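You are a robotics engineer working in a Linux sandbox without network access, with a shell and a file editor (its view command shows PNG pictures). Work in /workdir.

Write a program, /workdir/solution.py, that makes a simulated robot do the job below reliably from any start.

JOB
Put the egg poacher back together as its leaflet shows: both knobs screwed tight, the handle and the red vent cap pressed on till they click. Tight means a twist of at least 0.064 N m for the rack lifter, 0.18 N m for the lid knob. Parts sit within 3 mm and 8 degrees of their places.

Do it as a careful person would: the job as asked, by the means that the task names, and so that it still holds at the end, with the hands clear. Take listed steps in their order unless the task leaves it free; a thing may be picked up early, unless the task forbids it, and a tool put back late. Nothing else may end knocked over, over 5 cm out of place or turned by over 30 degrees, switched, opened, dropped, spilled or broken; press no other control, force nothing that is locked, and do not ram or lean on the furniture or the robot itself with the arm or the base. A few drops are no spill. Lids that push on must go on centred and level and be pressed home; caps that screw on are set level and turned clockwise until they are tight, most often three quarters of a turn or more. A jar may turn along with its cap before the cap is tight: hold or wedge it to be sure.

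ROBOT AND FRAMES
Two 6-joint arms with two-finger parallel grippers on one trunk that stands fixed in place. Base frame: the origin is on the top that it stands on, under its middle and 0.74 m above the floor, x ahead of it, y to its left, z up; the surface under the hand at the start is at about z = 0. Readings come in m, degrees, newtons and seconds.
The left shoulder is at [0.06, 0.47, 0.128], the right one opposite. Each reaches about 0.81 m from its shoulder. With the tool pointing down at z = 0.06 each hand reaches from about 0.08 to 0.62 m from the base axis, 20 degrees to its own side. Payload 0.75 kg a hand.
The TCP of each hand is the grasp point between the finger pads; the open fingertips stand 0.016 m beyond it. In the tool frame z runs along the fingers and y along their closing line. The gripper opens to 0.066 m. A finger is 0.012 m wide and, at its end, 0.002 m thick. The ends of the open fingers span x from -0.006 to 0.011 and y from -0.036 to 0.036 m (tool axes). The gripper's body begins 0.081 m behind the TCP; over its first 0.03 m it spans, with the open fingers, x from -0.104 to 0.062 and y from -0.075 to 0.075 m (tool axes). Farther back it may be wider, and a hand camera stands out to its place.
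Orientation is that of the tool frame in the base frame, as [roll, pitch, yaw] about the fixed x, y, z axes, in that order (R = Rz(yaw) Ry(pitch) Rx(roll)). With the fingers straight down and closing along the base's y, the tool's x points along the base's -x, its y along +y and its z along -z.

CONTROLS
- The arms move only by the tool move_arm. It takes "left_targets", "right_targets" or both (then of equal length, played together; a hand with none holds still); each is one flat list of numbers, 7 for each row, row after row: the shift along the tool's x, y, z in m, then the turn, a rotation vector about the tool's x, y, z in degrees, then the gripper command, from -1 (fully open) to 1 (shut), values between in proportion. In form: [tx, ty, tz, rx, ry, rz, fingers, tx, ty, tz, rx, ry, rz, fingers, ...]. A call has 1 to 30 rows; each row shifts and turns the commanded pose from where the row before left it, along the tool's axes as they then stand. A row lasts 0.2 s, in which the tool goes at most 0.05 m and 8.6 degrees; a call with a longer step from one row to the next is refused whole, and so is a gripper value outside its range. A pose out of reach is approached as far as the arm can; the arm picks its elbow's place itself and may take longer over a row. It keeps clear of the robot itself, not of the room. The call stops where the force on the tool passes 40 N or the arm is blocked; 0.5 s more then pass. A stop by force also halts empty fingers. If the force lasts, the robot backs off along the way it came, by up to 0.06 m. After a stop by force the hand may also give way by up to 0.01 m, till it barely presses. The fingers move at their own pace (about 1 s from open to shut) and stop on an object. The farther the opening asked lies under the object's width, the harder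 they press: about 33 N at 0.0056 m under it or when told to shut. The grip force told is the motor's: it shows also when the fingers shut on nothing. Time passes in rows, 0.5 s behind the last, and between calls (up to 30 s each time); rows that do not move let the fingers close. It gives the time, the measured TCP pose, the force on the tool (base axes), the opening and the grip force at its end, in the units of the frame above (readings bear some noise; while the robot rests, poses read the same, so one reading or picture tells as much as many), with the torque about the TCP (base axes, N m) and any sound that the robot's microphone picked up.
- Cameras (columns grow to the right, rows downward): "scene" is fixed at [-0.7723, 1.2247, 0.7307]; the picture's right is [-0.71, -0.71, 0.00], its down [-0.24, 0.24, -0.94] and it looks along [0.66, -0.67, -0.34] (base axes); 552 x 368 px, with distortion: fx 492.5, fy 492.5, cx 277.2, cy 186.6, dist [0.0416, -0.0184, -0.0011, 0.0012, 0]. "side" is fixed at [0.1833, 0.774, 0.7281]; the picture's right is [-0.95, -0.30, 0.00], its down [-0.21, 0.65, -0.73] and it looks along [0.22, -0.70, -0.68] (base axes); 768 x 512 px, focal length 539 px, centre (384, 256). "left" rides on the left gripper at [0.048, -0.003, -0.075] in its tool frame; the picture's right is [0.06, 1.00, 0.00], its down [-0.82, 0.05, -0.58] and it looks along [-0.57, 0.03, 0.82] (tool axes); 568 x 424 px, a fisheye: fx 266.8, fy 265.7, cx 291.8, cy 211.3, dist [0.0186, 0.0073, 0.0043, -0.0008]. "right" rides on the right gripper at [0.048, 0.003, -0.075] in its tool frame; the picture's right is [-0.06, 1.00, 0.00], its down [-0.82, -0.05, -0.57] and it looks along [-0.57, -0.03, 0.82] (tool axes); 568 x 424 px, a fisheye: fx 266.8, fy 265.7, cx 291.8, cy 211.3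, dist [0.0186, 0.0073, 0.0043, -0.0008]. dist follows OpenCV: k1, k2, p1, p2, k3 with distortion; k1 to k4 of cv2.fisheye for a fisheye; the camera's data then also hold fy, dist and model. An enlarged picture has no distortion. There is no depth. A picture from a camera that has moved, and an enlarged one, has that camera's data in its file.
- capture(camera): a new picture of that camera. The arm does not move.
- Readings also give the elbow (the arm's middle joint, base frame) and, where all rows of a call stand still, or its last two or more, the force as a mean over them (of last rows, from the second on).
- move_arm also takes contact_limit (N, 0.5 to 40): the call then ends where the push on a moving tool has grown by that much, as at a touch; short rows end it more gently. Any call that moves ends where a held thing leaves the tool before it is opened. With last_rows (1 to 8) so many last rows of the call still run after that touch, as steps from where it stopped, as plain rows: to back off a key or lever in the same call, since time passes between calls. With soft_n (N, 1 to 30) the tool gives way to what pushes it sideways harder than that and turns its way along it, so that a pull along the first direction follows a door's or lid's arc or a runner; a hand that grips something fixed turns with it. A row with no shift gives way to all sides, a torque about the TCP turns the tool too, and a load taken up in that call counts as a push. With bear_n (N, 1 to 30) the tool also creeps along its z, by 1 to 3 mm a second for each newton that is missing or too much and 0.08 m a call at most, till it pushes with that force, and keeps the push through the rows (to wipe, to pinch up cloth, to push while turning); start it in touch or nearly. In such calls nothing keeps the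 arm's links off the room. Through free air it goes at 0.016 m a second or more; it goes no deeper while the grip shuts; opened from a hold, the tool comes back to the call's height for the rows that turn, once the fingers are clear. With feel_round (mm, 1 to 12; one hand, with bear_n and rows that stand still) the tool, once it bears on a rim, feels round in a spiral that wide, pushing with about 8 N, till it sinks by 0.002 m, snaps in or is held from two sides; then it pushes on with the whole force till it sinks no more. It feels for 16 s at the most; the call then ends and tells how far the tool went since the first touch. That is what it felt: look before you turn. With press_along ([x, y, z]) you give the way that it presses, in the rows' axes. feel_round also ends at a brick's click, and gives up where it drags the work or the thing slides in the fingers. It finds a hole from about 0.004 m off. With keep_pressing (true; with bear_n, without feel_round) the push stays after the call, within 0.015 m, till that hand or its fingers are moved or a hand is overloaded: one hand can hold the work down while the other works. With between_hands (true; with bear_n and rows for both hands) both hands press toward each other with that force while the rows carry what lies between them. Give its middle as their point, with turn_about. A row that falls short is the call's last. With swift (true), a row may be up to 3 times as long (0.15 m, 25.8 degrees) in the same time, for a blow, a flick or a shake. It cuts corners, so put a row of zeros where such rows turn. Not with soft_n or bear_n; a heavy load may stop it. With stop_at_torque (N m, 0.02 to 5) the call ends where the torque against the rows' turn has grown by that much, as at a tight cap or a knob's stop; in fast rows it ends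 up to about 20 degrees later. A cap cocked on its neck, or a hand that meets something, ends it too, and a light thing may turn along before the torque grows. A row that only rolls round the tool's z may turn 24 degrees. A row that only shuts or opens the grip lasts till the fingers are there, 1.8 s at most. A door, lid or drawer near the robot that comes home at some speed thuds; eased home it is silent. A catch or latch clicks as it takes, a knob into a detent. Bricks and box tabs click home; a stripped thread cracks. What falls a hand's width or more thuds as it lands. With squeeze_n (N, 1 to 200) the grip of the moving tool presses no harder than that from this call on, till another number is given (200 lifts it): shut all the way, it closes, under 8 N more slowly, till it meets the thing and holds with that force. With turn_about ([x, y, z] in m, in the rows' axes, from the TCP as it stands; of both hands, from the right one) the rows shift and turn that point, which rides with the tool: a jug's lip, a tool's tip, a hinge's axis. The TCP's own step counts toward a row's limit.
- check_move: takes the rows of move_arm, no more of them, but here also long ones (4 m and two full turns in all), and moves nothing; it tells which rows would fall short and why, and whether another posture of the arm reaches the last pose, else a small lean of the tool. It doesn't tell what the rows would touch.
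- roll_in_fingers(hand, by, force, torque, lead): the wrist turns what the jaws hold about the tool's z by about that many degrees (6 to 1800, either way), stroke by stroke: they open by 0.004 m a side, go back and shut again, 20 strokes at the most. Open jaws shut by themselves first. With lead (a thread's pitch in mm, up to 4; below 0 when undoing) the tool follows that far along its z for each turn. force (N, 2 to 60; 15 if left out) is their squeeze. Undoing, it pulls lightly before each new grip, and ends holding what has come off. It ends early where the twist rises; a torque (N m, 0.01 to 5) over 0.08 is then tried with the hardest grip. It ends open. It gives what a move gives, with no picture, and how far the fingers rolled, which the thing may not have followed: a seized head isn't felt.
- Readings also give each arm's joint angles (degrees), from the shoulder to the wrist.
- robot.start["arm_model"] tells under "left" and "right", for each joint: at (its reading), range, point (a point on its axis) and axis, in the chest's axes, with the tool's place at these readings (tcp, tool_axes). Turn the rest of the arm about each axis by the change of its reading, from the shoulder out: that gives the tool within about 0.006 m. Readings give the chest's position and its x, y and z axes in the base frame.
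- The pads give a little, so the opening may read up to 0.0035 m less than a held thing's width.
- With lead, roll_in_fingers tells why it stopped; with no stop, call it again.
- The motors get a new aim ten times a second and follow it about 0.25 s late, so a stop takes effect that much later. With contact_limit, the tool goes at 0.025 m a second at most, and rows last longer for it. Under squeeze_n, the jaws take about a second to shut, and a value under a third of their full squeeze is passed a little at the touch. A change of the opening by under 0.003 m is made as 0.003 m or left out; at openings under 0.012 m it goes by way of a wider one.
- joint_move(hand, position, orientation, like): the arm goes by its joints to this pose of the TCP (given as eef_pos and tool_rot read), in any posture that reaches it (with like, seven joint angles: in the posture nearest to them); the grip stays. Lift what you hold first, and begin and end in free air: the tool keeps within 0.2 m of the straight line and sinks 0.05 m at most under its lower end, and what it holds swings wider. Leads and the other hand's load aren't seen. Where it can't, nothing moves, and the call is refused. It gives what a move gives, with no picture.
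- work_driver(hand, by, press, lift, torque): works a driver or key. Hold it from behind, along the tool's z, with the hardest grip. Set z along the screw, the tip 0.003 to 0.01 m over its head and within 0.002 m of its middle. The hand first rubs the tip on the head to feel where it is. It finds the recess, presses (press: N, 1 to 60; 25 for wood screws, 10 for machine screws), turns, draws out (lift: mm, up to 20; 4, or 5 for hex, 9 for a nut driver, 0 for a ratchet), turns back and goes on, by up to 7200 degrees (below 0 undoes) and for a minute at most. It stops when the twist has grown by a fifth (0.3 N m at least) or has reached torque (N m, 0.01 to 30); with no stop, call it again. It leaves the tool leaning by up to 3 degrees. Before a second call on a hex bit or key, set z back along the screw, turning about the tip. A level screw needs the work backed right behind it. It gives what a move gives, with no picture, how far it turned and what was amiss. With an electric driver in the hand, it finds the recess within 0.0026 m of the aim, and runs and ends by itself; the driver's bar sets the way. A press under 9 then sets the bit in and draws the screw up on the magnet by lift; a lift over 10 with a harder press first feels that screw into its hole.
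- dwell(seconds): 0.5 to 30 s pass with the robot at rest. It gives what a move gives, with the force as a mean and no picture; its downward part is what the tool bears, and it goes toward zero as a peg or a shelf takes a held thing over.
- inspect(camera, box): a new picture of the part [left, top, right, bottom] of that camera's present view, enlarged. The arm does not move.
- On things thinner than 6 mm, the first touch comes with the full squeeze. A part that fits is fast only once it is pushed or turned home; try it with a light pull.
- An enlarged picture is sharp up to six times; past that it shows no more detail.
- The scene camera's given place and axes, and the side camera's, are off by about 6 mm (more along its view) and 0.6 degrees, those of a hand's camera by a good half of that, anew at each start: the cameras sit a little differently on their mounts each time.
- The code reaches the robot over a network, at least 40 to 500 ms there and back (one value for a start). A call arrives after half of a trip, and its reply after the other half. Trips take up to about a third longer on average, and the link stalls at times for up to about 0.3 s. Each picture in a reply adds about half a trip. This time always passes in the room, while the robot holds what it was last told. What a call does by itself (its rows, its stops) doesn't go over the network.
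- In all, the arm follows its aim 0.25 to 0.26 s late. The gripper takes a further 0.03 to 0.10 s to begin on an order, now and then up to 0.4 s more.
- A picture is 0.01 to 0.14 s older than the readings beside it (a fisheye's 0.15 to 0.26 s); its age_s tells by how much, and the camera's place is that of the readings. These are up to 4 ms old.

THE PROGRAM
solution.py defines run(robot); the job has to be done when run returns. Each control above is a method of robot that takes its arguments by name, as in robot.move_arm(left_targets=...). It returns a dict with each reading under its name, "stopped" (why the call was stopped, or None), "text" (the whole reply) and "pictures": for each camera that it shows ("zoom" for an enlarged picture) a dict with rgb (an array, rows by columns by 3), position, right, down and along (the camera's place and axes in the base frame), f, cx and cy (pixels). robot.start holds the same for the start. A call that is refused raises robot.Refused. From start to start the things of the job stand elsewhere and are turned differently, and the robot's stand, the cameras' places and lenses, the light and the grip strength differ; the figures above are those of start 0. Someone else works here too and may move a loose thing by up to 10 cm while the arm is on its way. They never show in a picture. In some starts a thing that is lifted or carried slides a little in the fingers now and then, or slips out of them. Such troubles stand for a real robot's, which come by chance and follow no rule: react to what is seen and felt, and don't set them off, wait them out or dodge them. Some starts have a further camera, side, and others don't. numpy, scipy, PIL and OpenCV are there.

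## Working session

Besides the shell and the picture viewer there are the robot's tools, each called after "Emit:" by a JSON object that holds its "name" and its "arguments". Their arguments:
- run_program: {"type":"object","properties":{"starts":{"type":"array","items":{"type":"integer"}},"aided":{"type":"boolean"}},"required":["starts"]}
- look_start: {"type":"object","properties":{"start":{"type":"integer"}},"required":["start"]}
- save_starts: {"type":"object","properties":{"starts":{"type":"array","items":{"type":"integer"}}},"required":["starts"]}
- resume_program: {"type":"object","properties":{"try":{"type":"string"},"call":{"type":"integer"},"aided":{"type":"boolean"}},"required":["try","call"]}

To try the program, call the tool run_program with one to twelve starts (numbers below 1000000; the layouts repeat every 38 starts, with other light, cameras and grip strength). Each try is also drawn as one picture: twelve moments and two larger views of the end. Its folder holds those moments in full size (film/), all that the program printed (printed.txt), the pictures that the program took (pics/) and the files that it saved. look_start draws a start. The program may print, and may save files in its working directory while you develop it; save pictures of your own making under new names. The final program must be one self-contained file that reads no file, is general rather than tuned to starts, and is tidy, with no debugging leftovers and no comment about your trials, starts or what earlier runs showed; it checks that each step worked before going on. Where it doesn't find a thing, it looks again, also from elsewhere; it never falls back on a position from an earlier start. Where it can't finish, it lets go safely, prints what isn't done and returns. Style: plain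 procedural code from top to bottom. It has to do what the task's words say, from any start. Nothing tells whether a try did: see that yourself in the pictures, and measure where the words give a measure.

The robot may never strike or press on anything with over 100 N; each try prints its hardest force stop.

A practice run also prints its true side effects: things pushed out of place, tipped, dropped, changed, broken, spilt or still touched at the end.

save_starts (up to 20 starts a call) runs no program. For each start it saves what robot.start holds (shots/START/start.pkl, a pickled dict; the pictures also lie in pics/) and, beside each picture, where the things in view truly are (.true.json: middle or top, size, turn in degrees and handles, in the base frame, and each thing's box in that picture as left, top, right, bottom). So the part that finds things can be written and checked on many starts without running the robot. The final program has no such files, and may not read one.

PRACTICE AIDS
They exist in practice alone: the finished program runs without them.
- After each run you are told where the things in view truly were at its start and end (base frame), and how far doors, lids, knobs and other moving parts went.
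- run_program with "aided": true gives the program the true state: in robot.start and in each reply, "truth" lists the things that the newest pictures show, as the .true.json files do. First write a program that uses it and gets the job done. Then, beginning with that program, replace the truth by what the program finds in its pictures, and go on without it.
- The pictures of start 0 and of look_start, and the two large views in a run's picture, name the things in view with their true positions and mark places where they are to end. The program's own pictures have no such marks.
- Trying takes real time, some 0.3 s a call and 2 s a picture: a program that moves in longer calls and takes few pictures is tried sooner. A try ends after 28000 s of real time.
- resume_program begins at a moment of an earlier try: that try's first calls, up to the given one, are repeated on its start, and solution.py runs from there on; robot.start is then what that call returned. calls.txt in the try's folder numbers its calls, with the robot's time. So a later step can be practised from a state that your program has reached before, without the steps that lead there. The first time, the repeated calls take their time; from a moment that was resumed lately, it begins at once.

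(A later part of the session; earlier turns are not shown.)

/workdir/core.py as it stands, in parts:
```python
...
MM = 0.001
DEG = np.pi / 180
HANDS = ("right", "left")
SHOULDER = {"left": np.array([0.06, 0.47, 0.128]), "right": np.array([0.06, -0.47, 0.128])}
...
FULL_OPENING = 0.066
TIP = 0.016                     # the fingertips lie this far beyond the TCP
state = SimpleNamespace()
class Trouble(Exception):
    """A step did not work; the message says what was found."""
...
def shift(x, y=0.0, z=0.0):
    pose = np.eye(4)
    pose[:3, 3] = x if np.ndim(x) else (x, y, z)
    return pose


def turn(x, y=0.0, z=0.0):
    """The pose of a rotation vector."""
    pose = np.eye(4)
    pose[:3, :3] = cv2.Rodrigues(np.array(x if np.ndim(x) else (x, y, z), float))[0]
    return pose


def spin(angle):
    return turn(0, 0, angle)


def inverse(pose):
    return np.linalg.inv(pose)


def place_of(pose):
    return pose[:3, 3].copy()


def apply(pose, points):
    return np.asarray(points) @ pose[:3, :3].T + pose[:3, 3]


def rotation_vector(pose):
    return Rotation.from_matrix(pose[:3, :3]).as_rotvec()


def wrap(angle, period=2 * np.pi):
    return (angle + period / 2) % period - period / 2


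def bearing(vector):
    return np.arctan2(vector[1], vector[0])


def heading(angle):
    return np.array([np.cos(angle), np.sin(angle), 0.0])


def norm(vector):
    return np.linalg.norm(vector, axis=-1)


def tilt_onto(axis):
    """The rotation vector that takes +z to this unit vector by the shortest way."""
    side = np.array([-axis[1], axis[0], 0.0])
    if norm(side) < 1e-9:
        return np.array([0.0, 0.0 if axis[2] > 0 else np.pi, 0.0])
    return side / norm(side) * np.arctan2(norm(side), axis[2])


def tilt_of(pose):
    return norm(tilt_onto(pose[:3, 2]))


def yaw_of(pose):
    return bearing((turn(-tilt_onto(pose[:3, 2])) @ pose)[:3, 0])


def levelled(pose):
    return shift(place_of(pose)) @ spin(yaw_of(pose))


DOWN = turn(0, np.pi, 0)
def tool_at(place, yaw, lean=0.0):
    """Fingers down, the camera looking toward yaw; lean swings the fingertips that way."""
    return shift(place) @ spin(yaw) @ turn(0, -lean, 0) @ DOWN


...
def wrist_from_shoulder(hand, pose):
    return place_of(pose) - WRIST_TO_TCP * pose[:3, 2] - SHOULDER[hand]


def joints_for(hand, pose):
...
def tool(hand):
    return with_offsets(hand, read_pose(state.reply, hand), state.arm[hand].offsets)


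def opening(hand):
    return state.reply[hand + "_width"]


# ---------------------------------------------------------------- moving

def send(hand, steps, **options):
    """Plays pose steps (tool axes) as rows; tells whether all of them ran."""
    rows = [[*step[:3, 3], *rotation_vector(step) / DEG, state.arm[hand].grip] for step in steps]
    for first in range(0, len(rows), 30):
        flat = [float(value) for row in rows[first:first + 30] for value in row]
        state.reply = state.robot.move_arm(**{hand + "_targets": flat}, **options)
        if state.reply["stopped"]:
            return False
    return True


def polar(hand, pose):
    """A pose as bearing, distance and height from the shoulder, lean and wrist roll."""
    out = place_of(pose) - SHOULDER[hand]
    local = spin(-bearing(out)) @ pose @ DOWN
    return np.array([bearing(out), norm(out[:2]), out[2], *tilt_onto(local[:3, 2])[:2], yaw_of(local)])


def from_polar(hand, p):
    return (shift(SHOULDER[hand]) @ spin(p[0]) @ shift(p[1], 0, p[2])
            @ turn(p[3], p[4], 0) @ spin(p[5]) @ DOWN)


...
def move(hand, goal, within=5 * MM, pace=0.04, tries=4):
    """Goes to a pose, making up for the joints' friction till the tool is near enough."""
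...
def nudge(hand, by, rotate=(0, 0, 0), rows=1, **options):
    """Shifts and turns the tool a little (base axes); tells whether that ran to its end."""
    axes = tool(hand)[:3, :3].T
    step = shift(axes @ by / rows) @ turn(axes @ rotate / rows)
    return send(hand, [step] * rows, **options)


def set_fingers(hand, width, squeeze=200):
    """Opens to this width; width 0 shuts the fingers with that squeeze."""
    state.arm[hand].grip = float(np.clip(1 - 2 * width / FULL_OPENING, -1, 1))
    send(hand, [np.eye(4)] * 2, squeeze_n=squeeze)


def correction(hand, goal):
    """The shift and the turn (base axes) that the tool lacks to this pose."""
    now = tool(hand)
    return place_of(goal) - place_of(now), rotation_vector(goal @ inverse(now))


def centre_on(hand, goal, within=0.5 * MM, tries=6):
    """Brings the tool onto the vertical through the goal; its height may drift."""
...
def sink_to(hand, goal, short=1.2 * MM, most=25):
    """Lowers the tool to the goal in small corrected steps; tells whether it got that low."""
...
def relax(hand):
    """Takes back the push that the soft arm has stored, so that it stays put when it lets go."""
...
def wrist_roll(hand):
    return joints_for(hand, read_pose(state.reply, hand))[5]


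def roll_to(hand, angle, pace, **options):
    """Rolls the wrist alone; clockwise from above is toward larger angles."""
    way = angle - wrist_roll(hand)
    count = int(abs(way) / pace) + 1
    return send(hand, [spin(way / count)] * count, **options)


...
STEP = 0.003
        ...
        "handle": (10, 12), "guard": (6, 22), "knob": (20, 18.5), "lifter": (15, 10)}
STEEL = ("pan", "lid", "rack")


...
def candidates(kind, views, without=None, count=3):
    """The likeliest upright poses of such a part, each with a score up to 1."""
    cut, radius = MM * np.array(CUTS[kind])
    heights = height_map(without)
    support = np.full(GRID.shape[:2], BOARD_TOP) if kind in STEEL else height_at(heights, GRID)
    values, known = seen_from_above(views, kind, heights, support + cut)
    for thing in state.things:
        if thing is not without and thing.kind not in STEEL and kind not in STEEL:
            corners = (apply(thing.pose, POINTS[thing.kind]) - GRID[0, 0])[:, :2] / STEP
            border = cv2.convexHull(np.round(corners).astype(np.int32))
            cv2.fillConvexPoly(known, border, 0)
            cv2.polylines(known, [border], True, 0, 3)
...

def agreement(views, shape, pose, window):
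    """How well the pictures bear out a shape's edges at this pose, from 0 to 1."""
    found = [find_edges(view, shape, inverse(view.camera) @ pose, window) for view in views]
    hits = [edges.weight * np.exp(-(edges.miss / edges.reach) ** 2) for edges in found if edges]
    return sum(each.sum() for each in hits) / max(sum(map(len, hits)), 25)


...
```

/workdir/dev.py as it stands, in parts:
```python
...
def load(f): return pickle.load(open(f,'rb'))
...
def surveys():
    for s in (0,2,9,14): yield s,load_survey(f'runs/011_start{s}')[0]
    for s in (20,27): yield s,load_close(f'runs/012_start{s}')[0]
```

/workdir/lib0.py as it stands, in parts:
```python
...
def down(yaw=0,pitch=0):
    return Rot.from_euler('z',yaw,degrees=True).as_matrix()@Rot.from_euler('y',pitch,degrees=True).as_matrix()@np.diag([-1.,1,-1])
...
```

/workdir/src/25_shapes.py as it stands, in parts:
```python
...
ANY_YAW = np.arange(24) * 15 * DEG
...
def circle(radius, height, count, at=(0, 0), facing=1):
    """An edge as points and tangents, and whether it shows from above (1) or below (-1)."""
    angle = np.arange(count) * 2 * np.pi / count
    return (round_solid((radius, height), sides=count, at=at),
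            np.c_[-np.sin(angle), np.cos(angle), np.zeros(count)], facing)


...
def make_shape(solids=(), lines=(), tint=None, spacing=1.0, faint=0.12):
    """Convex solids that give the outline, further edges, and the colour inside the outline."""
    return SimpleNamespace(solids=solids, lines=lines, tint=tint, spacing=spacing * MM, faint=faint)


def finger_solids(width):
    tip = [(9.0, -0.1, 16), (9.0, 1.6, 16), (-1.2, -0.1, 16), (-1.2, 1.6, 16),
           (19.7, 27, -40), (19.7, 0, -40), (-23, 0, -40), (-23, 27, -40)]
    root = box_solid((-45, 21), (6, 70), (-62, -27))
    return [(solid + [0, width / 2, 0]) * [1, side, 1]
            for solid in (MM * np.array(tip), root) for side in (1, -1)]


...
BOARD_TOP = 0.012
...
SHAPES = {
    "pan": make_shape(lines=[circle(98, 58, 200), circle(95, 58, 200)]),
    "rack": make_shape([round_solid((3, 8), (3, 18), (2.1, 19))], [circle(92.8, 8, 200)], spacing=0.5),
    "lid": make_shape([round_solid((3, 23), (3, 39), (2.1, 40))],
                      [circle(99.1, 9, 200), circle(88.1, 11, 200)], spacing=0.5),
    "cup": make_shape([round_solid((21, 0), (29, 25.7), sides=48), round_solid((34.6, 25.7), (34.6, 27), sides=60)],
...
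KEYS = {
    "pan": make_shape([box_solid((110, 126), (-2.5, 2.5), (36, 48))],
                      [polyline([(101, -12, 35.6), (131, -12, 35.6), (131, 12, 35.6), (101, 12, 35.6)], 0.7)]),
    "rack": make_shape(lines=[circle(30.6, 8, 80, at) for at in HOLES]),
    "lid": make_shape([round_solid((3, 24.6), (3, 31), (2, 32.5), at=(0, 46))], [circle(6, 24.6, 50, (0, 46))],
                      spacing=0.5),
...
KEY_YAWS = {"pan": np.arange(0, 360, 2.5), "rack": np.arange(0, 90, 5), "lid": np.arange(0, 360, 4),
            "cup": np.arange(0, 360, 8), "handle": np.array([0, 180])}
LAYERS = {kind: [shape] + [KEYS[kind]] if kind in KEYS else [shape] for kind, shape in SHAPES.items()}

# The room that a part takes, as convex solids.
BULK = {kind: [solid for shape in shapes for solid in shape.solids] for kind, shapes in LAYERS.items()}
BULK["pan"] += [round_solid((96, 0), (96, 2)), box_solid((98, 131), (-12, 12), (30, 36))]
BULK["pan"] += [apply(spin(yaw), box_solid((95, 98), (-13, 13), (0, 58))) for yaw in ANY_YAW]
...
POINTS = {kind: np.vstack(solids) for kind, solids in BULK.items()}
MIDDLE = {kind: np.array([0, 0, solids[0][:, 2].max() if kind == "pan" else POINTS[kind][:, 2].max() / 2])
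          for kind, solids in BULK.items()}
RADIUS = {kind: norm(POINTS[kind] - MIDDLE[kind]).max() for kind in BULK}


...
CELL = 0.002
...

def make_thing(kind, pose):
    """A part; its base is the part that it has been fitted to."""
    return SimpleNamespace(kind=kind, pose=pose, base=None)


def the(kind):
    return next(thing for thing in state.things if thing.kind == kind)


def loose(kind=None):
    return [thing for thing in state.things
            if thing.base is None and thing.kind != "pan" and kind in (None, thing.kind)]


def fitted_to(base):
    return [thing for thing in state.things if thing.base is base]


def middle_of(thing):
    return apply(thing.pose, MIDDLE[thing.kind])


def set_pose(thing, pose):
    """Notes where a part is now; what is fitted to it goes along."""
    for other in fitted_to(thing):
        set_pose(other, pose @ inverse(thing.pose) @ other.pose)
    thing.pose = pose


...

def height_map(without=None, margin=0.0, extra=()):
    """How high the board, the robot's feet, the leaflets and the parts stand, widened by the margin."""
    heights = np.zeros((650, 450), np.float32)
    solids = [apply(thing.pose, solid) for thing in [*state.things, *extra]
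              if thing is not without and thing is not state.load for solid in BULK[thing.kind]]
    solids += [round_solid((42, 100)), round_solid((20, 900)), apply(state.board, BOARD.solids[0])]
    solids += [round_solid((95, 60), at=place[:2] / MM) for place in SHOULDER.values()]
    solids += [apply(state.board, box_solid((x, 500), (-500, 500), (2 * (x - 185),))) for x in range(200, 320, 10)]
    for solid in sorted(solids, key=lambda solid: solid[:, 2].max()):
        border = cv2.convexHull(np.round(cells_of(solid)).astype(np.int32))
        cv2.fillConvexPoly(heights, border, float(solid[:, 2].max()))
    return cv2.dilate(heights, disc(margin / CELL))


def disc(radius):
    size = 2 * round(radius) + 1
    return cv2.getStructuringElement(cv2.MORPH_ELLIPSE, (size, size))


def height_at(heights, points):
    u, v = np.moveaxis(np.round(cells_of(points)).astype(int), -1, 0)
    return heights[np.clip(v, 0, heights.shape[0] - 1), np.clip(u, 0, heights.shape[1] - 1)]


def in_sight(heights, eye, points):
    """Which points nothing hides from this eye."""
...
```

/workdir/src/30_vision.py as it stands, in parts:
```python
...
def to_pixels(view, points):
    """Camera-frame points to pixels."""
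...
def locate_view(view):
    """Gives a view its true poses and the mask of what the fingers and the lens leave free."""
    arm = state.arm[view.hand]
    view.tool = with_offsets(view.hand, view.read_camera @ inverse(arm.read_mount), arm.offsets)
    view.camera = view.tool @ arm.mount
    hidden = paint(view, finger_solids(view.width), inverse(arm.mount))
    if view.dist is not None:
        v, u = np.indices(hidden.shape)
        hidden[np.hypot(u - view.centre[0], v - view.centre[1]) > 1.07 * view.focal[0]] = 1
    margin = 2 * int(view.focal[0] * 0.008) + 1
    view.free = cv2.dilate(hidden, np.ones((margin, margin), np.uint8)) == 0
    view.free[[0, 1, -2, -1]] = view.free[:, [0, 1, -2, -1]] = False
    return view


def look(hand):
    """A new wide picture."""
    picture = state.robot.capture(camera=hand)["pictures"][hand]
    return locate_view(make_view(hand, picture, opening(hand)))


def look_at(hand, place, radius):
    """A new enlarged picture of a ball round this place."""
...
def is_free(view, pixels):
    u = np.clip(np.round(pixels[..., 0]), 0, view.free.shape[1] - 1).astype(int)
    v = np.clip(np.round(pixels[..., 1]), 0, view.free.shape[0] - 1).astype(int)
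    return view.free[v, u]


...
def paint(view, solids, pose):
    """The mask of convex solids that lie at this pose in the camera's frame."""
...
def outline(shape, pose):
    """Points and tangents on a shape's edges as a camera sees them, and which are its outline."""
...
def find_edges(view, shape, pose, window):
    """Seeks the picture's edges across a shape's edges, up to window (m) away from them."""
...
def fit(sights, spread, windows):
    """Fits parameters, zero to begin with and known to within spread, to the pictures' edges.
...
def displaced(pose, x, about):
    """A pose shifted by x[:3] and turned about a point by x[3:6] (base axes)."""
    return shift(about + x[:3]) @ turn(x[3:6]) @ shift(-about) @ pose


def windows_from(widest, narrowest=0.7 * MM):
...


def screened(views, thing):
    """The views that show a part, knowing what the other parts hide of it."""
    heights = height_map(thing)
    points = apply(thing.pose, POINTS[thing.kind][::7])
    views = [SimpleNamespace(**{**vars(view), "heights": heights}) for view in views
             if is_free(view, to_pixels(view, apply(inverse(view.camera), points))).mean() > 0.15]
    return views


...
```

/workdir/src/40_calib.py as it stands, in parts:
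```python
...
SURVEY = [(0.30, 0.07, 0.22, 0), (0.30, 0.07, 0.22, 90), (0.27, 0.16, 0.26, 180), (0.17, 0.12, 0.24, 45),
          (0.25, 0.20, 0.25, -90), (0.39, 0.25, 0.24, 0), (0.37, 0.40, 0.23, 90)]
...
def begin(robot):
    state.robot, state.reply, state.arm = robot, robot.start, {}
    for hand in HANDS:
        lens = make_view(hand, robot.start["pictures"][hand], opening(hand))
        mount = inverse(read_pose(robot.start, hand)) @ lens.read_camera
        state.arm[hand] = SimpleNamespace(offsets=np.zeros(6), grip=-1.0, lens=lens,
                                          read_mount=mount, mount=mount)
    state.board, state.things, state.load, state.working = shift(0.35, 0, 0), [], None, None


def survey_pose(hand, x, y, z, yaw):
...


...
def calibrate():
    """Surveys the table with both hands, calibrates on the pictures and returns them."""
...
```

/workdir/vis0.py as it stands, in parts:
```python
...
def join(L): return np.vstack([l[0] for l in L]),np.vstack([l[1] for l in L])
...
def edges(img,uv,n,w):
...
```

```bash
cd /workdir; python3 - <<'EOF'
p='/workdir/src/25_shapes.py'; s=open(p).read()
s=s.replace('''LAYERS = {kind: [shape] + [KEYS[kind]] if kind in KEYS else [shape] for kind, shape in SHAPES.items()}
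''','')
s=s.replace('''BULK = {kind: [solid for shape in shapes for solid in shape.solids] for kind, shapes in LAYERS.items()}
''','''BULK = {kind: [*shape.solids, *KEYS.get(kind, make_shape()).solids] for kind, shape in SHAPES.items()}
''')
s=s.replace('''MIDDLE = {kind: np.array([0, 0, solids[0][:, 2].max() if kind == "pan" else POINTS[kind][:, 2].max() / 2])
          for kind, solids in BULK.items()}
RADIUS = {kind: norm(POINTS[kind] - MIDDLE[kind]).max() for kind in BULK}
''','''MIDDLE = {kind: np.array([0, 0, points[:, 2].max() / 2]) for kind, points in POINTS.items()}
RADIUS = {kind: norm(points - MIDDLE[kind]).max() for kind, points in POINTS.items()}
STEEL = ("pan", "lid", "rack")
ROUND = ("lifter", "knob", "guard", "cap")
''')
s=s.replace('''def height_map(without=None, margin=0.0, extra=()):''','''def height_map(without=(), margin=0.0, extra=()):''')
s=s.replace('''    solids = [apply(thing.pose, solid) for thing in [*state.things, *extra]
              if thing is not without and thing is not state.load for solid in BULK[thing.kind]]
''','''    solids = [apply(thing.pose, solid) for thing in [*state.things, *extra]
              if thing not in without and thing is not state.load for solid in BULK[thing.kind]]
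''')
s=s.replace('''def make_thing(kind, pose):
    """A part; its base is the part that it has been fitted to."""
    return SimpleNamespace(kind=kind, pose=pose, base=None)
''','''class Thing:
    """A part; its base is the part that it has been fitted to."""

    def __init__(self, kind, pose):
        self.kind, self.pose, self.base = kind, pose, None
''')
open(p,'w').write(s)

p='/workdir/src/30_vision.py'; s=open(p).read()
i=s.index('def screened(')
s=s[:i]+'''def screened(views, *things):
    """The views that show the first part, knowing what the parts not named hide of it."""
    heights = height_map(things)
    points = apply(things[0].pose, POINTS[things[0].kind][::7])
    return [SimpleNamespace(**{**vars(view), "heights": heights}) for view in views
            if is_free(view, to_pixels(view, apply(inverse(view.camera), points))).mean() > 0.1]


def layers_of(thing):
    """The shapes that show where a part is, its own outline first, each with the part it is of."""
    layers = [(SHAPES[other.kind], other) for other in fitted_to(thing) if other.kind not in STEEL]
    if not layers and thing.kind in KEYS:
        layers = [(KEYS[thing.kind], thing)]
    return [(SHAPES[thing.kind], thing)] + layers


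def refit(thing, views, side=5 * MM, height=1 * MM, tilt=0.3 * DEG, yaw=4 * DEG):
    """Refines a part's pose, which is known that well; returns the share of its edges found."""
    layers = [(view, shape, inverse(view.camera), owner.pose)
              for shape, owner in layers_of(thing) for view in screened(views, owner)]
    about = middle_of(thing)

    def sights(x):
        change = displaced(np.eye(4), x, about)
        return [(view, shape, camera @ change @ pose) for view, shape, camera, pose in layers]

    x, share = fit(sights, [side, side, height, tilt, tilt, yaw], windows_from(2.2 * side))
    set_pose(thing, displaced(thing.pose, x, about))
    return share


'''
s=s.replace('''    hidden = paint(view, finger_solids(view.width), inverse(arm.mount))
''','''    hidden = paint(view, finger_solids(view.width), inverse(arm.mount))
''')
s=s.replace('''def look(hand):''','''def past_load(view):
    """The view without what the part in the fingers covers; the lid is seen through."""
    solids = [] if state.load.kind == "lid" else BULK[state.load.kind]
    hidden = paint(view, solids, inverse(state.arm[view.hand].mount) @ state.in_hand)
    return SimpleNamespace(**{**vars(view), "free": view.free & (cv2.dilate(hidden, disc(5)) == 0)})


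def look(hand):''')
open(p,'w').write(s)

p='/workdir/src/45_find.py'; s=open(p).read()
s=s.replace('STEEL = ("pan", "lid", "rack")\n','')
s=s.replace("heights = height_map(without)","heights = height_map([without])")
i=s.index('def agreement(')
s=s[:i]+'''def edge_hits(views, shape, pose, window):
    """For each edge point of a shape at this pose, how well the pictures bear it out, from 0 to 1."""
    found = [find_edges(view, shape, inverse(view.camera) @ pose, window) for view in views]
    return np.concatenate([[]] + [edges.weight * np.exp(-(edges.miss / edges.reach) ** 2) for edges in found if edges])


def share_of(hits):
    return hits.sum() / max(len(hits), 25)


def fit_shape(views, kind, pose, spread, windows):
    """A part's refined pose; spread is how well its x and y, z, tilt and yaw are known."""
    side, height, tilt, yaw = spread
    about = apply(pose, MIDDLE[kind])
    x, _ = fit(lambda x: [(v, SHAPES[kind], inverse(v.camera) @ displaced(pose, x, about)) for v in views],
               [side, side, height, tilt, tilt, yaw], windows)
    return displaced(pose, x, about)


def find_yaw(thing, views):
    """Turns a part's pose about its axis till what lies off that axis agrees with the pictures."""
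    keys = [(shape, inverse(thing.pose) @ owner.pose) for shape, owner in layers_of(thing)[1:]]
    views = screened(views, thing, *fitted_to(thing))

    def score(pose, window):
        return share_of(np.concatenate([edge_hits(views, shape, pose @ seat, window) for shape, seat in keys]))

    def refined(pose):
        x, _ = fit(lambda x: [(view, shape, inverse(view.camera) @ pose @ shift(x[1:]) @ spin(x[0]) @ seat)
                              for view in views for shape, seat in keys],
                   [3 * DEG, 0.5 * MM, 0.5 * MM, 0.5 * MM], windows_from(4 * MM))
        return score(pose @ shift(x[1:]) @ spin(x[0]), 0.8 * MM), pose @ spin(x[0])

    poses = sorted((thing.pose @ spin(yaw * DEG) for yaw in KEY_YAWS[thing.kind]), key=lambda pose: -score(pose, 2.5 * MM))
    share, pose = max(map(refined, poses[:6]), key=first)
    set_pose(thing, pose)
    return share


def first(items):
    return items[0]


def ranked_candidates(kind, views, without=None):
    """The likeliest poses of such a part in wide pictures, best first, each with a score up to 2."""
    ranked = []
    for score, pose in candidates(kind, views, without):
        shown = screened(views, Thing(kind, pose), without)
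        pose = fit_shape(shown, kind, pose, (4 * MM, 1 * MM, 0.3 * DEG, 6 * DEG), windows_from(7 * MM, 2 * MM))
        ranked.append((score + share_of(edge_hits(shown, SHAPES[kind], pose, 2 * MM)), pose))
    return sorted(ranked, key=first, reverse=True)


def find_all(views):
    """Finds all parts in the survey's pictures, the large and plain ones first."""
    for kinds in (["pan"], ["rack", "lid"], *[["cup"]] * 4, ["cap"], ["handle"], ["guard", "knob", "lifter"]):
        kinds = list(kinds)
        while kinds:
            _, pose, kind = max(((*ranked_candidates(kind, views)[0], kind) for kind in kinds), key=first)
            kinds.remove(kind)
            state.things.append(Thing(kind, pose))
            if kind in ("pan", "cup"):
                find_yaw(state.things[-1], views)


# The tilts (degrees) at which a part may lie, besides upright and upside down.
TILTS = {"cup": (25, 62, 165), "lifter": (80,), "knob": (65,), "cap": (90,), "guard": (20,),
         "handle": (90,), "rack": (12,), "lid": (12,), "pan": ()}


def work_out_pose(thing, views):
    """Finds in close pictures how a part lies; returns the share of its edges that were found."""
    kind, middle = thing.kind, MIDDLE[thing.kind]
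    shown = screened(views, thing)
    level = shift(middle_of(thing)) @ spin(yaw_of(thing.pose))

    def trial(rotation):
        pose = fit_shape(shown, kind, level @ turn(rotation) @ shift(-middle),
                         (5 * MM, 3 * MM, (3 if kind in STEEL else 10) * DEG, 5 * DEG), windows_from(9 * MM))
        hits = edge_hits(shown, SHAPES[kind], pose, 0.8 * MM)
        return (hits - 0.5).sum(), share_of(hits), pose

    flips = (0, np.pi) if kind in ("lifter", "knob", "cap") else (0,)
    trials = [trial((0, flip, 0)) for flip in flips]
    if max(trials, key=first)[1] < 0.8:
        trials += [trial(tilt * DEG * heading(way)) for tilt in TILTS[kind] for way in ANY_YAW[::3]]
    _, share, pose = max(trials, key=first)
    if share < 0.45:
        return share
    if tilt_of(pose) < (2.5 if kind in STEEL else 6) * DEG:
        pose = fit_shape(shown, kind, levelled(pose), (2 * MM, 2 * MM, 0.1 * DEG, 2 * DEG), windows_from(3 * MM))
    elif kind in ROUND:
        pose = shift(place_of(pose)) @ spin(bearing(pose[:3, 2])) @ turn(0, tilt_of(pose), 0)
    set_pose(thing, pose)
    if kind in KEYS:
        find_yaw(thing, views)
    return share


'''
open(p,'w').write(s)

p='/workdir/src/20_motion.py'; s=open(p).read()
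i=s.index('def polar(')
s='''# ---------------------------------------------------------------- moving

def play(hand, rows, **options):
    """Plays rows of a pose step (tool axes) and a gripper command; tells whether all of them ran."""
    rows = [[*step[:3, 3], *rotation_vector(step) / DEG, grip] for step, grip in rows]
    for start in range(0, len(rows), 30):
        flat = [float(value) for row in rows[start:start + 30] for value in row]
        state.reply = state.robot.move_arm(**{hand + "_targets": flat}, **options)
        state.heard += str(state.reply.get("heard") or "")
        if state.load and opening(hand) < max(state.grasp.width - 6 * MM, 1 * MM):
            lost, state.load = state.load, None
            set_pose(lost, tool(hand) @ state.in_hand)
            raise Trouble(f"the {lost.kind} slipped out of the fingers")
        if state.reply["stopped"]:
            return False
    return True


def send(hand, steps, **options):
    return play(hand, [(step, state.arm[hand].grip) for step in steps], **options)


'''+s[i:]
s=s.replace('''def set_fingers(hand, width, squeeze=200):
    """Opens to this width; width 0 shuts the fingers with that squeeze."""
    state.arm[hand].grip = float(np.clip(1 - 2 * width / FULL_OPENING, -1, 1))
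    send(hand, [np.eye(4)] * 2, squeeze_n=squeeze)
''','''def grip_for(width):
    return max(1 - 2 * width / FULL_OPENING, -1.0)


def set_fingers(hand, width):
    state.arm[hand].grip = grip_for(width)
    send(hand, [np.eye(4)] * 2)
''')
open(p,'w').write(s)
p='/workdir/src/40_calib.py'; s=open(p).read()
s=s.replace('''    state.board, state.things, state.load, state.working = shift(0.35, 0, 0), [], None, None
''','''    state.board, state.things, state.reserved = shift(0.35, 0, 0), [], []
    state.working, state.load, state.heard = None, None, ""
''')
open(p,'w').write(s)
EOF
cat > src/50_plan.py <<'EOF'
# ---------------------------------------------------------------- planning a grasp

def grasps(pinches, beyond, width, yaws, leans, cost=0, drop=0, fits=True):
    """Grasps at pinch poses of a part, the fingertips that far beyond them (mm and degrees).

    The part is let go drop above its seat; a grasp that is not fit for seating only moves it.
    """
    on_tool = MM * np.array([3.5, 0, 16 - beyond])
    return [SimpleNamespace(pose=pinch @ tool_at((0, 0, 0), yaw * DEG, lean * DEG) @ shift(-on_tool), on_tool=on_tool,
                            width=width * MM, cost=cost + (lean < 0), drop=drop * MM, fits=fits)
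            for pinch in pinches for yaw in yaws for lean in leans]


LEANS = (0, 10, -10, 20, -20, 30)
ANY_LEAN = range(-170, 181, 10)
CUP_RIM = [spin(side * angle * DEG) @ shift(0.0312, 0, 0.026) @ turn(0, 13 * DEG, 0)
           for angle in range(75, 151, 15) for side in (1, -1)]
GRASPS = {
    "rack": grasps([shift(0, 0, 0.0145)], 5, 6, ANY_YAW / DEG, LEANS),
    "lid": grasps([shift(0, 0, 0.032)], 6, 6, ANY_YAW / DEG, LEANS),
    "cup": grasps([shift(0.032, 0, 0.038)], 5, 3, (90, -90), LEANS) + grasps(CUP_RIM, 3.5, 6, (90, -90), LEANS, 5, 4),
    "handle": grasps([shift(-0.057, 0, 0.01)], 6, 24, (180, 0), (0,))
    + grasps([shift(x, 0, 0.01) for x in (-0.03, 0, 0.03)], 6, 24, (180, 0), LEANS, fits=False),
    "lifter": grasps([shift(0, 0, 0.017)], 6, 21, (0,), ANY_LEAN),
    "knob": grasps([shift(0, 0, 0.021)], 6, 37, (0,), ANY_LEAN),
    "guard": grasps([shift(0, 0, 0.0055)], 3.5, 44, (0,), LEANS),
    "cap": grasps([shift(0, 0, 0.008)], 5, 15, (0,), ANY_LEAN),
}


def gap_for(grasp):
    """How wide the fingers open to go round a part."""
    return min(grasp.width + 0.014, FULL_OPENING)


def hand_points(width):
    """Points on the underside of the gripper with its fingers this wide open."""
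    points = []
    for back in (0, 6, 12, 20, 30, 45, 60, 80):
        for x in np.linspace(-1.2 - 0.4 * back, 9 + 0.2 * back, 4):
            for y in np.linspace(0, 2 + 0.47 * back, 3) + width / MM / 2:
                points += [(x, y, 16 - back), (x, -y, 16 - back)]
    points += [(x, y, -81) for x in np.linspace(-104, 62, 12) for y in np.linspace(-75, 75, 11)]
    points += [(x, y, -68) for x in (40, 60, 78) for y in (-25, 0, 25)]
    return MM * np.array(points)


def is_clear(points, heights):
    return bool((points[:, 2] > height_at(heights, points) - 1.5 * MM).all())


def strain(hand, pose):
    """What it costs the arm to stand at this pose; infinite where it can't."""
    span = norm(wrist_from_shoulder(hand, pose))
    if span > 0.601:
        return np.inf
    q = joints_for(hand, pose) - state.arm[hand].offsets
    lowest = -8 if hand == "right" else -45
    if q[1] < lowest * DEG or abs(q[5]) > 165 * DEG or not 12 * DEG < q[4] < 122 * DEG:
        return np.inf
    return (max(0, span - 0.565) / 0.015) ** 2 + (q[5] / (110 * DEG)) ** 2 + (max(0, 0.25 - span) / 0.03) ** 2


def stand(hand, grasp, poses, maps, points):
    """The least cost of holding a part at one of these poses, and that pose."""
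    best = (np.inf, None)
    for pose in poses:
        at = pose @ grasp.pose
        tilt = tilt_of(at @ DOWN)
        if tilt > 45 * DEG:
            continue
        cost = (tilt / (20 * DEG)) ** 2 + max(strain(hand, at), strain(hand, shift(0, 0, 0.04) @ at))
        for heights, fine in zip(maps, (np.inf, 5)):
            if cost < best[0] and not is_clear(apply(at, points), heights):
                cost += fine
        if cost < best[0]:
            best = (cost, pose)
    return best


def twins(kind, pose):
    """The poses in which a part looks the same."""
    return [pose @ spin(yaw) for yaw in (ANY_YAW if kind in ROUND else ANY_YAW[::6] if kind == "rack" else [0])]


def ways_to_pick(thing):
    """Each hand and grasp that can take a part as it lies, the least costly first."""
    maps = [height_map([thing], margin) for margin in (2 * MM, 6 * MM)]
    points = {grasp.width: None for grasp in GRASPS[thing.kind]}
    points = {width: hand_points(min(width + 0.014, FULL_OPENING)) for width in points}
    poses = twins(thing.kind, thing.pose) if thing.kind in ROUND else [thing.pose]
    ways = []
    for grasp in GRASPS[thing.kind]:
        for hand in HANDS:
            cost, pose = stand(hand, grasp, poses, maps, points[grasp.width])
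            if pose is not None:
                ways.append(SimpleNamespace(cost=cost + grasp.cost, hand=hand, grasp=grasp, start=pose,
                                            points=points[grasp.width]))
    return sorted(ways, key=lambda way: way.cost)


def best_way(ways, goals, maps=()):
    """Of these ways to hold a part, the best one to take it to one of the goals, or None."""
    best = None
    for way in ways:
        if best and way.cost >= best.cost:
            break
        cost, goal = stand(way.hand, way.grasp, goals, maps, way.points)
        if goal is not None and (not best or way.cost + 2 * cost < best.cost):
            best = SimpleNamespace(**{**vars(way), "cost": way.cost + 2 * cost, "goal": goal})
    return best


def free_spots(thing, shared):
    """Level places with room for a part, near and roomy ones first; shared ones suit both arms."""
    heights = height_map([thing], extra=state.reserved)
    radius = RADIUS[thing.kind]
    room = CELL * cv2.distanceTransform((heights < BOARD_TOP + 1 * MM).astype(np.uint8), cv2.DIST_L2, 5)
    edge = cv2.morphologyEx((heights > 1 * MM).astype(np.uint8), cv2.MORPH_GRADIENT, disc(1))
    level = CELL * cv2.distanceTransform(1 - edge, cv2.DIST_L2, 5)
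    spots = np.array([(x, y, 0) for x in np.arange(0.11, 0.5, 0.015) for y in np.arange(-0.42, 0.42, 0.015)])
    spots[:, 2] = height_at(heights, spots)
    spots = spots[(height_at(room, spots) > radius + 6 * MM) & (height_at(level, spots) > min(radius + 8 * MM, 0.07))]
    reach = np.array([norm((spots - shoulder)[:, :2]) for shoulder in SHOULDER.values()])
    cost = (norm(spots - place_of(thing.pose)) / 0.1 + (np.maximum(radius + 0.045 - height_at(room, spots), 0) / 0.015) ** 2
            + np.maximum((reach.max(0) if shared else reach.min(0)) - 0.52, 0) / 0.015
            + np.maximum(0.25 - reach.min(0), 0) / 0.02 + np.maximum(0.17 - norm(spots), 0) / 0.02)
    return spots[np.argsort(cost)]


def way_aside(thing, ways, shared=False):
    """A way to set a part down on a free spot, as near to upright as it can be turned, or None."""
    maps = [height_map([thing], margin) for margin in (2 * MM, 6 * MM)]
    spots = free_spots(thing, shared)
    for tilt in DEG * np.array([0, 15, 75, 105, 125]):
        if tilt > 0 and tilt > tilt_of(thing.pose) - 30 * DEG:
            break
        lying = [turn(0, tilt, 0) @ spin(yaw) for yaw in (ANY_YAW[::2] if tilt else [0])]
        rise = -apply(lying[0], POINTS[thing.kind])[:, 2].min()
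        fitting = [(way, pose) for way in ways for pose in lying
                   if tilt_of(pose @ way.grasp.pose @ DOWN) < 45 * DEG and abs((pose @ way.grasp.pose)[2, 1]) < 0.3]
        for spot in spots[:60:3] if fitting else []:
            found = [best_way([way], [shift(spot + [0, 0, rise]) @ spin(yaw) @ pose for yaw in ANY_YAW], maps)
                     for way, pose in fitting[:20]]
            if any(found):
                return min(filter(None, found), key=lambda way: way.cost)
    return None


EOF
cat > src/60_handle.py <<'EOF'
# ---------------------------------------------------------------- getting about

def take_turn(hand):
    """Gives this arm the room by parking the other."""
    other = state.working
    if other not in (None, hand):
        travel(other, survey_pose(other, *SURVEY[-1]))
    state.working = hand


def off_mast(pose):
    """The pose moved out from the robot's mast till the gripper can turn freely."""
    body = apply(pose, [0, 0, -0.1]) * [1, 1, 0]
    return shift(body * max(0.165 / norm(body) - 1, 0)) @ pose


def travel(hand, goal):
    """Goes to a pose up, across and down, high enough for the fingers and their load."""
    take_turn(hand)
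    now = tool(hand)
    reach, depth = 0.055, TIP
    if state.load:
        hanging = np.vstack([apply(pose @ state.in_hand, POINTS[state.load.kind]) - place_of(pose) for pose in (now, goal)])
        reach, depth = max(reach, norm(hanging[:, :2]).max() + 0.02), max(depth, -hanging[:, 2].min())
    a, b = polar(hand, now), polar(hand, goal)
    path = [place_of(from_polar(hand, a + (b - a) * t)) for t in np.linspace(0, 1, 30)]
    heights = height_map()
    heights[heights > 0.14] = 0
    under = max(height_at(heights, path + reach * t * heading(way)).max() for way in ANY_YAW for t in np.linspace(0, 1, 6))
    level = max(under, BOARD_TOP) + depth + 0.022
    start, end = (shift(0, 0, max(level - pose[2, 3], 0)) @ pose for pose in (now, goal))
    for stop in (start, off_mast(start), off_mast(end), end):
        by, rotate = correction(hand, stop)
        if norm(by) > 8 * MM or norm(rotate) > 5 * DEG:
            move(hand, stop, within=0.015, tries=2)
    if end[2, 3] - goal[2, 3] > 5 * MM:
        move(hand, goal, within=8 * MM)


def rise(hand, by):
    move(hand, shift(0, 0, by) @ tool(hand), within=0.012, pace=0.012, tries=2)


# ---------------------------------------------------------------- looking for a part

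def vantages(hand, thing, distance, count):
    """Tool poses from which the camera sees a part at a slant, from different sides."""
    middle = middle_of(thing)
    heights, tight, points = height_map([thing, *fitted_to(thing)]), height_map(margin=0.01), hand_points(FULL_OPENING)
    body = apply(thing.pose, POINTS[thing.kind][::5]) + [0, 0, 2 * MM]
    options = []
    for yaw in ANY_YAW:
        for back, up, cost in ((1, 1, 0), (0.7, 1.1, 1.5), (1.3, 1.1, 1.5), (1.1, 1.4, 2), (1.8, 1.3, 5)):
            eye = middle + distance * (np.array([0, 0, up]) - back * heading(yaw))
            pose = tool_at(eye + 0.048 * heading(yaw) - [0, 0, 0.075], yaw)
            cost += strain(hand, pose)
            if cost < np.inf and is_clear(apply(pose, points) - [0, 0, 0.015], tight):
                options.append([cost + 8 * (1 - in_sight(heights, eye, body).mean()), yaw, pose])
    chosen = []
    while options and len(chosen) < count:
        _, yaw, pose = min(options, key=first)
        chosen.append(pose)
        for option in options:
            option[0] += 10 * max(np.cos(option[1] - yaw), 0) ** 2
    return chosen


def nearest_hand(place):
    return min(HANDS, key=lambda hand: norm(place - SHOULDER[hand]) - 0.04 * (hand == state.working))


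def seek(thing, everywhere):
    """Wide pictures from round a part's last place, or of the whole table; the poses that they suggest."""
    views = []
    if everywhere:
        for hand in HANDS:
            for stop in SURVEY:
                travel(hand, survey_pose(hand, *stop))
                views.append(look(hand))
    else:
        hand = nearest_hand(middle_of(thing))
        for pose in vantages(hand, thing, 0.22, 3):
            travel(hand, pose)
            views.append(look(hand))
    return [pose for score, pose in ranked_candidates(thing.kind, views, thing) if score > 0.6]


def examine(thing, hand=None):
    """Finds out from two sides how a part lies; seeks it if it is not where it was."""
    guesses, searches = [thing.pose], [False, True]
    while guesses or searches:
        if not guesses:
            guesses = seek(thing, searches.pop(0))[:2]
            continue
        last, views = thing.pose, []
        set_pose(thing, guesses.pop(0))
        looker = hand or nearest_hand(middle_of(thing))
        take_turn(looker)
        set_fingers(looker, FULL_OPENING)
        for pose in vantages(looker, thing, 0.17 + 0.3 * RADIUS[thing.kind], 2):
            travel(looker, pose)
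            views.append(look_at(looker, middle_of(thing), RADIUS[thing.kind] + 0.018))
        if work_out_pose(thing, views) >= 0.45:
            return
        set_pose(thing, last)
    raise Trouble(f"the {thing.kind} was not found")


# ---------------------------------------------------------------- picking up and putting down

def refit_held(hand):
    """Looks at the part in the fingers and notes how it lies there."""
    thing, held, pinch = state.load, state.in_hand, state.grasp.on_tool
    view = look_at(hand, apply(tool(hand), pinch), min(2.2 * RADIUS[thing.kind], 0.12))
    camera = inverse(state.arm[hand].mount)
    spread = [1.5 * MM, 0.7 * MM, 1 * MM, (4 if thing.kind == "cup" else 1) * DEG, 2.5 * DEG, 2 * DEG]
    x, share = fit(lambda x: [(view, shape, camera @ displaced(held, x, pinch)) for shape, _ in layers_of(thing)],
                   spread, windows_from(7 * MM, 0.5 * MM))
    state.in_hand = displaced(held, x, pinch)
    thing.pose = tool(hand) @ state.in_hand
    if share < 0.3:
        raise Trouble(f"the {thing.kind} does not lie in the fingers as it should")


def pick(thing, way):
    """Takes a part from where it lies and lifts it a little."""
    hand, grasp, thing.pose = way.hand, way.grasp, way.start
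    take_turn(hand)
    set_fingers(hand, min(grasp.width + 0.03, FULL_OPENING))
    travel(hand, shift(0, 0, 0.045) @ thing.pose @ grasp.pose)
    if refit(thing, [look_at(hand, middle_of(thing), RADIUS[thing.kind] + 0.02)], side=4 * MM, yaw=2 * DEG) < 0.5:
        raise Trouble(f"the {thing.kind} is no longer where it was")
    set_fingers(hand, gap_for(grasp))
    goal = thing.pose @ grasp.pose
    centre_on(hand, goal, within=1.5 * MM)
    sink_to(hand, goal)
    centre_on(hand, goal, within=1 * MM, tries=2)
    if norm(correction(hand, goal)[0]) > 5 * MM:
        raise Trouble(f"the fingers did not get round the {thing.kind}")
    held = inverse(tool(hand)) @ thing.pose
    set_fingers(hand, 0)
    if not max(grasp.width - 5 * MM, 1 * MM) < opening(hand) < grasp.width + 3 * MM:
        raise Trouble(f"the fingers did not close on the {thing.kind}")
    centred = shift(0, -apply(held @ grasp.pose, grasp.on_tool)[1], 0) @ held
    state.load, state.grasp, state.in_hand = thing, grasp, centred
    rise(hand, 0.03)
    refit_held(hand)


def let_go(hand, play):
    """Opens the fingers by that much and draws them off upward."""
    relax(hand)
    thing, state.load = state.load, None
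    thing.pose = tool(hand) @ state.in_hand
    set_fingers(hand, state.grasp.width + play)
    rise(hand, 0.04)
    set_fingers(hand, FULL_OPENING)


def put_down(hand, pose):
    """Sets the part in the fingers down at this pose."""
    travel(hand, shift(0, 0, 0.025) @ pose @ inverse(state.in_hand))
    refit_held(hand)
    sink_to(hand, pose @ inverse(state.in_hand), most=10)
    let_go(hand, 0.014)


def set_aside(thing, shared=False):
    """Moves a part to a free spot; tells whether there was a way to."""
    way = way_aside(thing, ways_to_pick(thing), shared)
    if way:
        pick(thing, way)
        put_down(way.hand, way.goal)
    return bool(way)


def make_way(thing, shared):
    """Moves a part to a free spot, or else a neighbour that keeps the fingers from it."""
    if set_aside(thing, shared):
        return
    for other in sorted(loose(), key=lambda other: norm(middle_of(other) - middle_of(thing)) - RADIUS[other.kind])[:3]:
        if other is not thing:
            examine(other)
            if set_aside(other):
                return
    raise Trouble(f"the {thing.kind} can't be taken as it lies")


def free_the_hand():
    """After trouble: sets down what the working hand holds and draws it back."""
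    hand = state.working
    if state.load:
        try:
            relax(hand)
            rise(hand, 0.03)
            thing = state.load
            thing.pose = tool(hand) @ state.in_hand
            grasp = SimpleNamespace(pose=inverse(state.in_hand))
            way = way_aside(thing, [SimpleNamespace(cost=0, hand=hand, grasp=grasp, points=hand_points(gap_for(state.grasp)))])
            goal = way.goal @ grasp.pose if way else shift(0, 0, -0.1) @ tool(hand)
            if way:
                travel(hand, shift(0, 0, 0.025) @ goal)
            sink_to(hand, goal, most=15)
            let_go(hand, 0.014)
            return
        except Trouble:
            state.load = None
    relax(hand)
    set_fingers(hand, opening(hand) + 0.014)
    nudge(hand, np.array([0, 0, 0.05]), rows=4)


EOF
cat > src/70_steps.py <<'EOF'
# ---------------------------------------------------------------- fitting the parts

def fitting(base, seat, entry, rest, press=0, twist=0):
    """A part's base and its seat there; how far above the seat it first meets the base and how far
    it then slides freely (mm); the push (N) or the twist (N m) that takes it home."""
    return SimpleNamespace(base=base, seat=shift(MM * np.array(seat)), entry=entry * MM, rest=rest * MM,
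                           press=press, twist=twist)


FITS = {
    "rack": fitting("pan", (0, 0, 28), 30, 0),
    "handle": fitting("pan", (178.5, 0, 36), 12, 5, press=26),
    "cup": fitting("rack", (50, 0, -17.5), 27, 0),
    "lifter": fitting("rack", (0, 0, 8.5), 11, 6, twist=0.11),
    "lid": fitting("pan", (0, 0, 52), 7, 0),
    "cap": fitting("lid", (0, 46, 24.2), 8.5, 1, press=16),
    "guard": fitting("lid", (0, 0, 22.3), 17.5, 0),
    "knob": fitting("lid", (0, 0, 30.3), 10, 5, twist=0.27),
}
PAN_REACH = 0.548               # the pan's axis must be this near the right shoulder for screwing


def offer(hand, base, seat):
    """Slides the part in the fingers onto its seat, as far as it goes freely."""
    thing = state.load
    how = FITS[thing.kind]

    def goal(above):
        return shift(0, 0, above) @ levelled(base.pose) @ seat @ inverse(state.in_hand)

    for _ in range(3):
        back = 0.03 * goal(0)[:3, 0] * [1, 1, 0] * (thing.kind not in STEEL)
        travel(hand, shift(back) @ goal(how.entry + 0.03))
        refit_held(hand)
        if thing.kind not in ("rack", "handle"):
            view = look_at(hand, place_of(base.pose @ seat), 0.075 if thing.kind in ROUND else 0.15)
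            if refit(base, [past_load(view)], side=3 * MM, height=1.5 * MM, yaw=2 * DEG) < 0.3:
                raise Trouble(f"the {base.kind} is no longer where it was")
        move(hand, goal(how.entry + 0.02), tries=1)
        centre_on(hand, goal(0), within=1 * MM)
        sink_to(hand, goal(how.entry + 4 * MM))
        centre_on(hand, goal(0), within=(1 if thing.kind in ("cup", "rack", "lid") else 0.4) * MM)
        state.heard = ""
        end = goal(how.rest + state.grasp.drop)
        sink_to(hand, end)
        if correction(hand, end)[0][2] > -3 * MM:
            return
        relax(hand)
        rise(hand, 0.02)
    raise Trouble(f"the {thing.kind} did not go onto the {base.kind}")


def press_home(hand):
    """Presses the part in the fingers straight down till it clicks."""
    kind = state.load.kind
    for force in (FITS[kind].press, FITS[kind].press + 6, 36):
        if "snap" not in state.heard:
            send(hand, [np.eye(4)] * 10, bear_n=force, press_along=[float(x) for x in -tool(hand)[2, :3]])
    if "snap" not in state.heard:
        raise Trouble(f"the {kind} did not click")


def check_seat(hand, thing, base, seat):
    """Looks whether a part that has been let go sits where it should."""
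    view = look_at(hand, middle_of(thing), max(RADIUS[thing.kind] + 0.03, 0.08))
    thing.pose = base.pose @ seat
    share = refit(thing, [view], side=3 * MM, height=2.5 * MM, tilt=2 * DEG)
    miss = inverse(base.pose @ seat) @ thing.pose
    if share < 0.4 or norm(place_of(miss)[:2]) > 5 * MM or miss[2, 3] > 4 * MM or tilt_of(miss) > 4 * DEG:
        raise Trouble(f"the {thing.kind} does not sit right")


def fit_part(thing, seats):
    """One attempt to take a loose part to one of these seats; tells whether it is there now."""
    how = FITS[thing.kind]
    base = the(how.base)
    examine(thing)
    way = best_way([way for way in ways_to_pick(thing) if way.grasp.fits], [base.pose @ seat for seat in seats])
    if way is None:
        make_way(thing, shared=True)
        return False
    seat = inverse(base.pose) @ way.goal
    pick(thing, way)
    offer(way.hand, base, seat)
    if how.press:
        press_home(way.hand)
    let_go(way.hand, 0.009 if thing.kind == "cup" else 0.02)
    if how.press:
        thing.pose = base.pose @ seat
    else:
        check_seat(way.hand, thing, base, shift(0, 0, how.rest) @ seat)
    thing.base = base
    return True


def persist(what, attempt, *arguments):
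    """Repeats an attempt till it tells of success, clearing up after each trouble."""
    troubles = 0
    for _ in range(12):
        try:
            if attempt(*arguments):
                return
        except Trouble as trouble:
            print(f"{what}: {trouble}")
            free_the_hand()
            troubles += 1
            if troubles == 5:
                break
    raise Trouble(f"{what} could not be done")


def install(kind, thing=None, seat=None):
    seats = twins(kind, FITS[kind].seat if seat is None else seat)
    persist(f"fitting the {kind}", fit_part, thing or the(kind), seats)


# ---------------------------------------------------------------- moving the pan

def in_the_way(goal):
    """The room that the pan and its handle need to stand at the goal, and the parts in that room."""
    pan = the("pan")
    path = [Thing("pan", shift(t * (place_of(goal) - place_of(pan.pose))) @ pan.pose) for t in (0.3, 0.65, 1)]
    room = path + [Thing("handle", goal @ FITS["handle"].seat)]
    blockers = []
    for thing in loose():
        tall = height_map(state.things, extra=path if thing.kind == "handle" else room) > 0.045
        near = CELL * cv2.distanceTransform((~tall | (height_map(state.things) > 0.045)).astype(np.uint8), cv2.DIST_L2, 5)
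        if height_at(near, apply(thing.pose, POINTS[thing.kind])).min() < 6 * MM or height_at(near, middle_of(thing)) < 0.032:
            blockers.append(thing)
    return room, blockers


def pan_goal():
    """Where the right arm can turn the knobs: near the pan's place, with little in the way."""
    pan = the("pan")
    out = (place_of(pan.pose) - SHOULDER["right"]) * [1, 1, 0]
    if 0.4 < norm(out) < PAN_REACH + 6 * MM:
        return pan.pose
    steps = [PAN_REACH * heading(bearing(out) + swing * DEG) - out for swing in (0, 1, -1, 2, -2, 3, -3)]
    best = min(steps, key=lambda step: norm(step) / 0.015 + len(in_the_way(shift(step) @ pan.pose)[1]))
    return shift(best) @ pan.pose


def drag_pan(goal):
    """Pinches the pan's rim and draws it to the goal."""
    pan, hand = the("pan"), "right"
    step = place_of(goal) - place_of(pan.pose)
    way = heading(bearing(step))
    pinch = min((tool_at(0.0965 * way + [0, 0, 0.052], bearing(way) + side * np.pi / 2) @ shift(-0.0035, 0, -0.011)
                 for side in (1, -1)), key=lambda pose: strain(hand, shift(place_of(pan.pose)) @ pose))
    travel(hand, shift(place_of(pan.pose) + [0, 0, 0.045]) @ pinch)
    if refit(pan, [look(hand)], side=3 * MM, yaw=1 * DEG) < 0.4:
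        raise Trouble("the pan is no longer where it was")
    set_fingers(hand, 0.02)
    start = shift(place_of(pan.pose)) @ pinch
    centre_on(hand, start, within=1.5 * MM)
    sink_to(hand, start)
    set_fingers(hand, 0)
    start = tool(hand)
    for _ in range(20):
        by = correction(hand, shift(step) @ start)[0]
        if norm(by[:2]) < 2 * MM or not nudge(hand, by * min(1, 0.012 / norm(by)), rows=2):
            break
    set_pose(pan, shift((place_of(tool(hand)) - place_of(start)) * [1, 1, 0]) @ pan.pose)
    relax(hand)
    set_fingers(hand, 0.02)
    rise(hand, 0.04)


def place_pan():
    """One round of clearing the pan's way and drawing it into reach; tells whether it stands there."""
    examine(the("pan"), "right")
    goal = pan_goal()
    state.reserved, blockers = in_the_way(goal)
    for thing in blockers:
        examine(thing)
        if thing in in_the_way(goal)[1]:
            make_way(thing, shared=False)
    if in_the_way(goal)[1]:
        return False
    if goal is the("pan").pose:
        return True
    drag_pan(goal)
    return False


# ---------------------------------------------------------------- screwing

HEAD = {"lifter": (0.025, 0.021), "knob": (0.028, 0.037)}      # the TCP's height over the foot; the width
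STROKE = 255 * DEG


def stand_over(thing, roll):
    """Brings the open fingers round a knob, on its axis, with the wrist at this roll."""
    hand = "right"
    place = place_of(thing.pose) + [0, 0, HEAD[thing.kind][0]]
    if abs(wrist_roll(hand) - roll) > 10 * DEG:
        roll_to(hand, roll, 23 * DEG)
    goal = tool_at(place, yaw_of(tool(hand) @ DOWN))
    if tool(hand)[2, 3] < place[2] - 2 * MM:
        move(hand, shift(0, 0, 3 * MM) @ goal, within=3 * MM, tries=2)
    centre_on(hand, goal, within=0.8 * MM)
    sink_to(hand, goal, short=1.5 * MM, most=8)


def stroke(thing, angle, pace, force, twist):
    """Grips a knob, turns it bearing down, opens and turns back; tells whether the twist stopped it."""
    hand, count = "right", round(angle / pace)
    back = int(angle / (23.5 * DEG)) + 1
    loose_grip = grip_for(HEAD[thing.kind][1] + 0.013)
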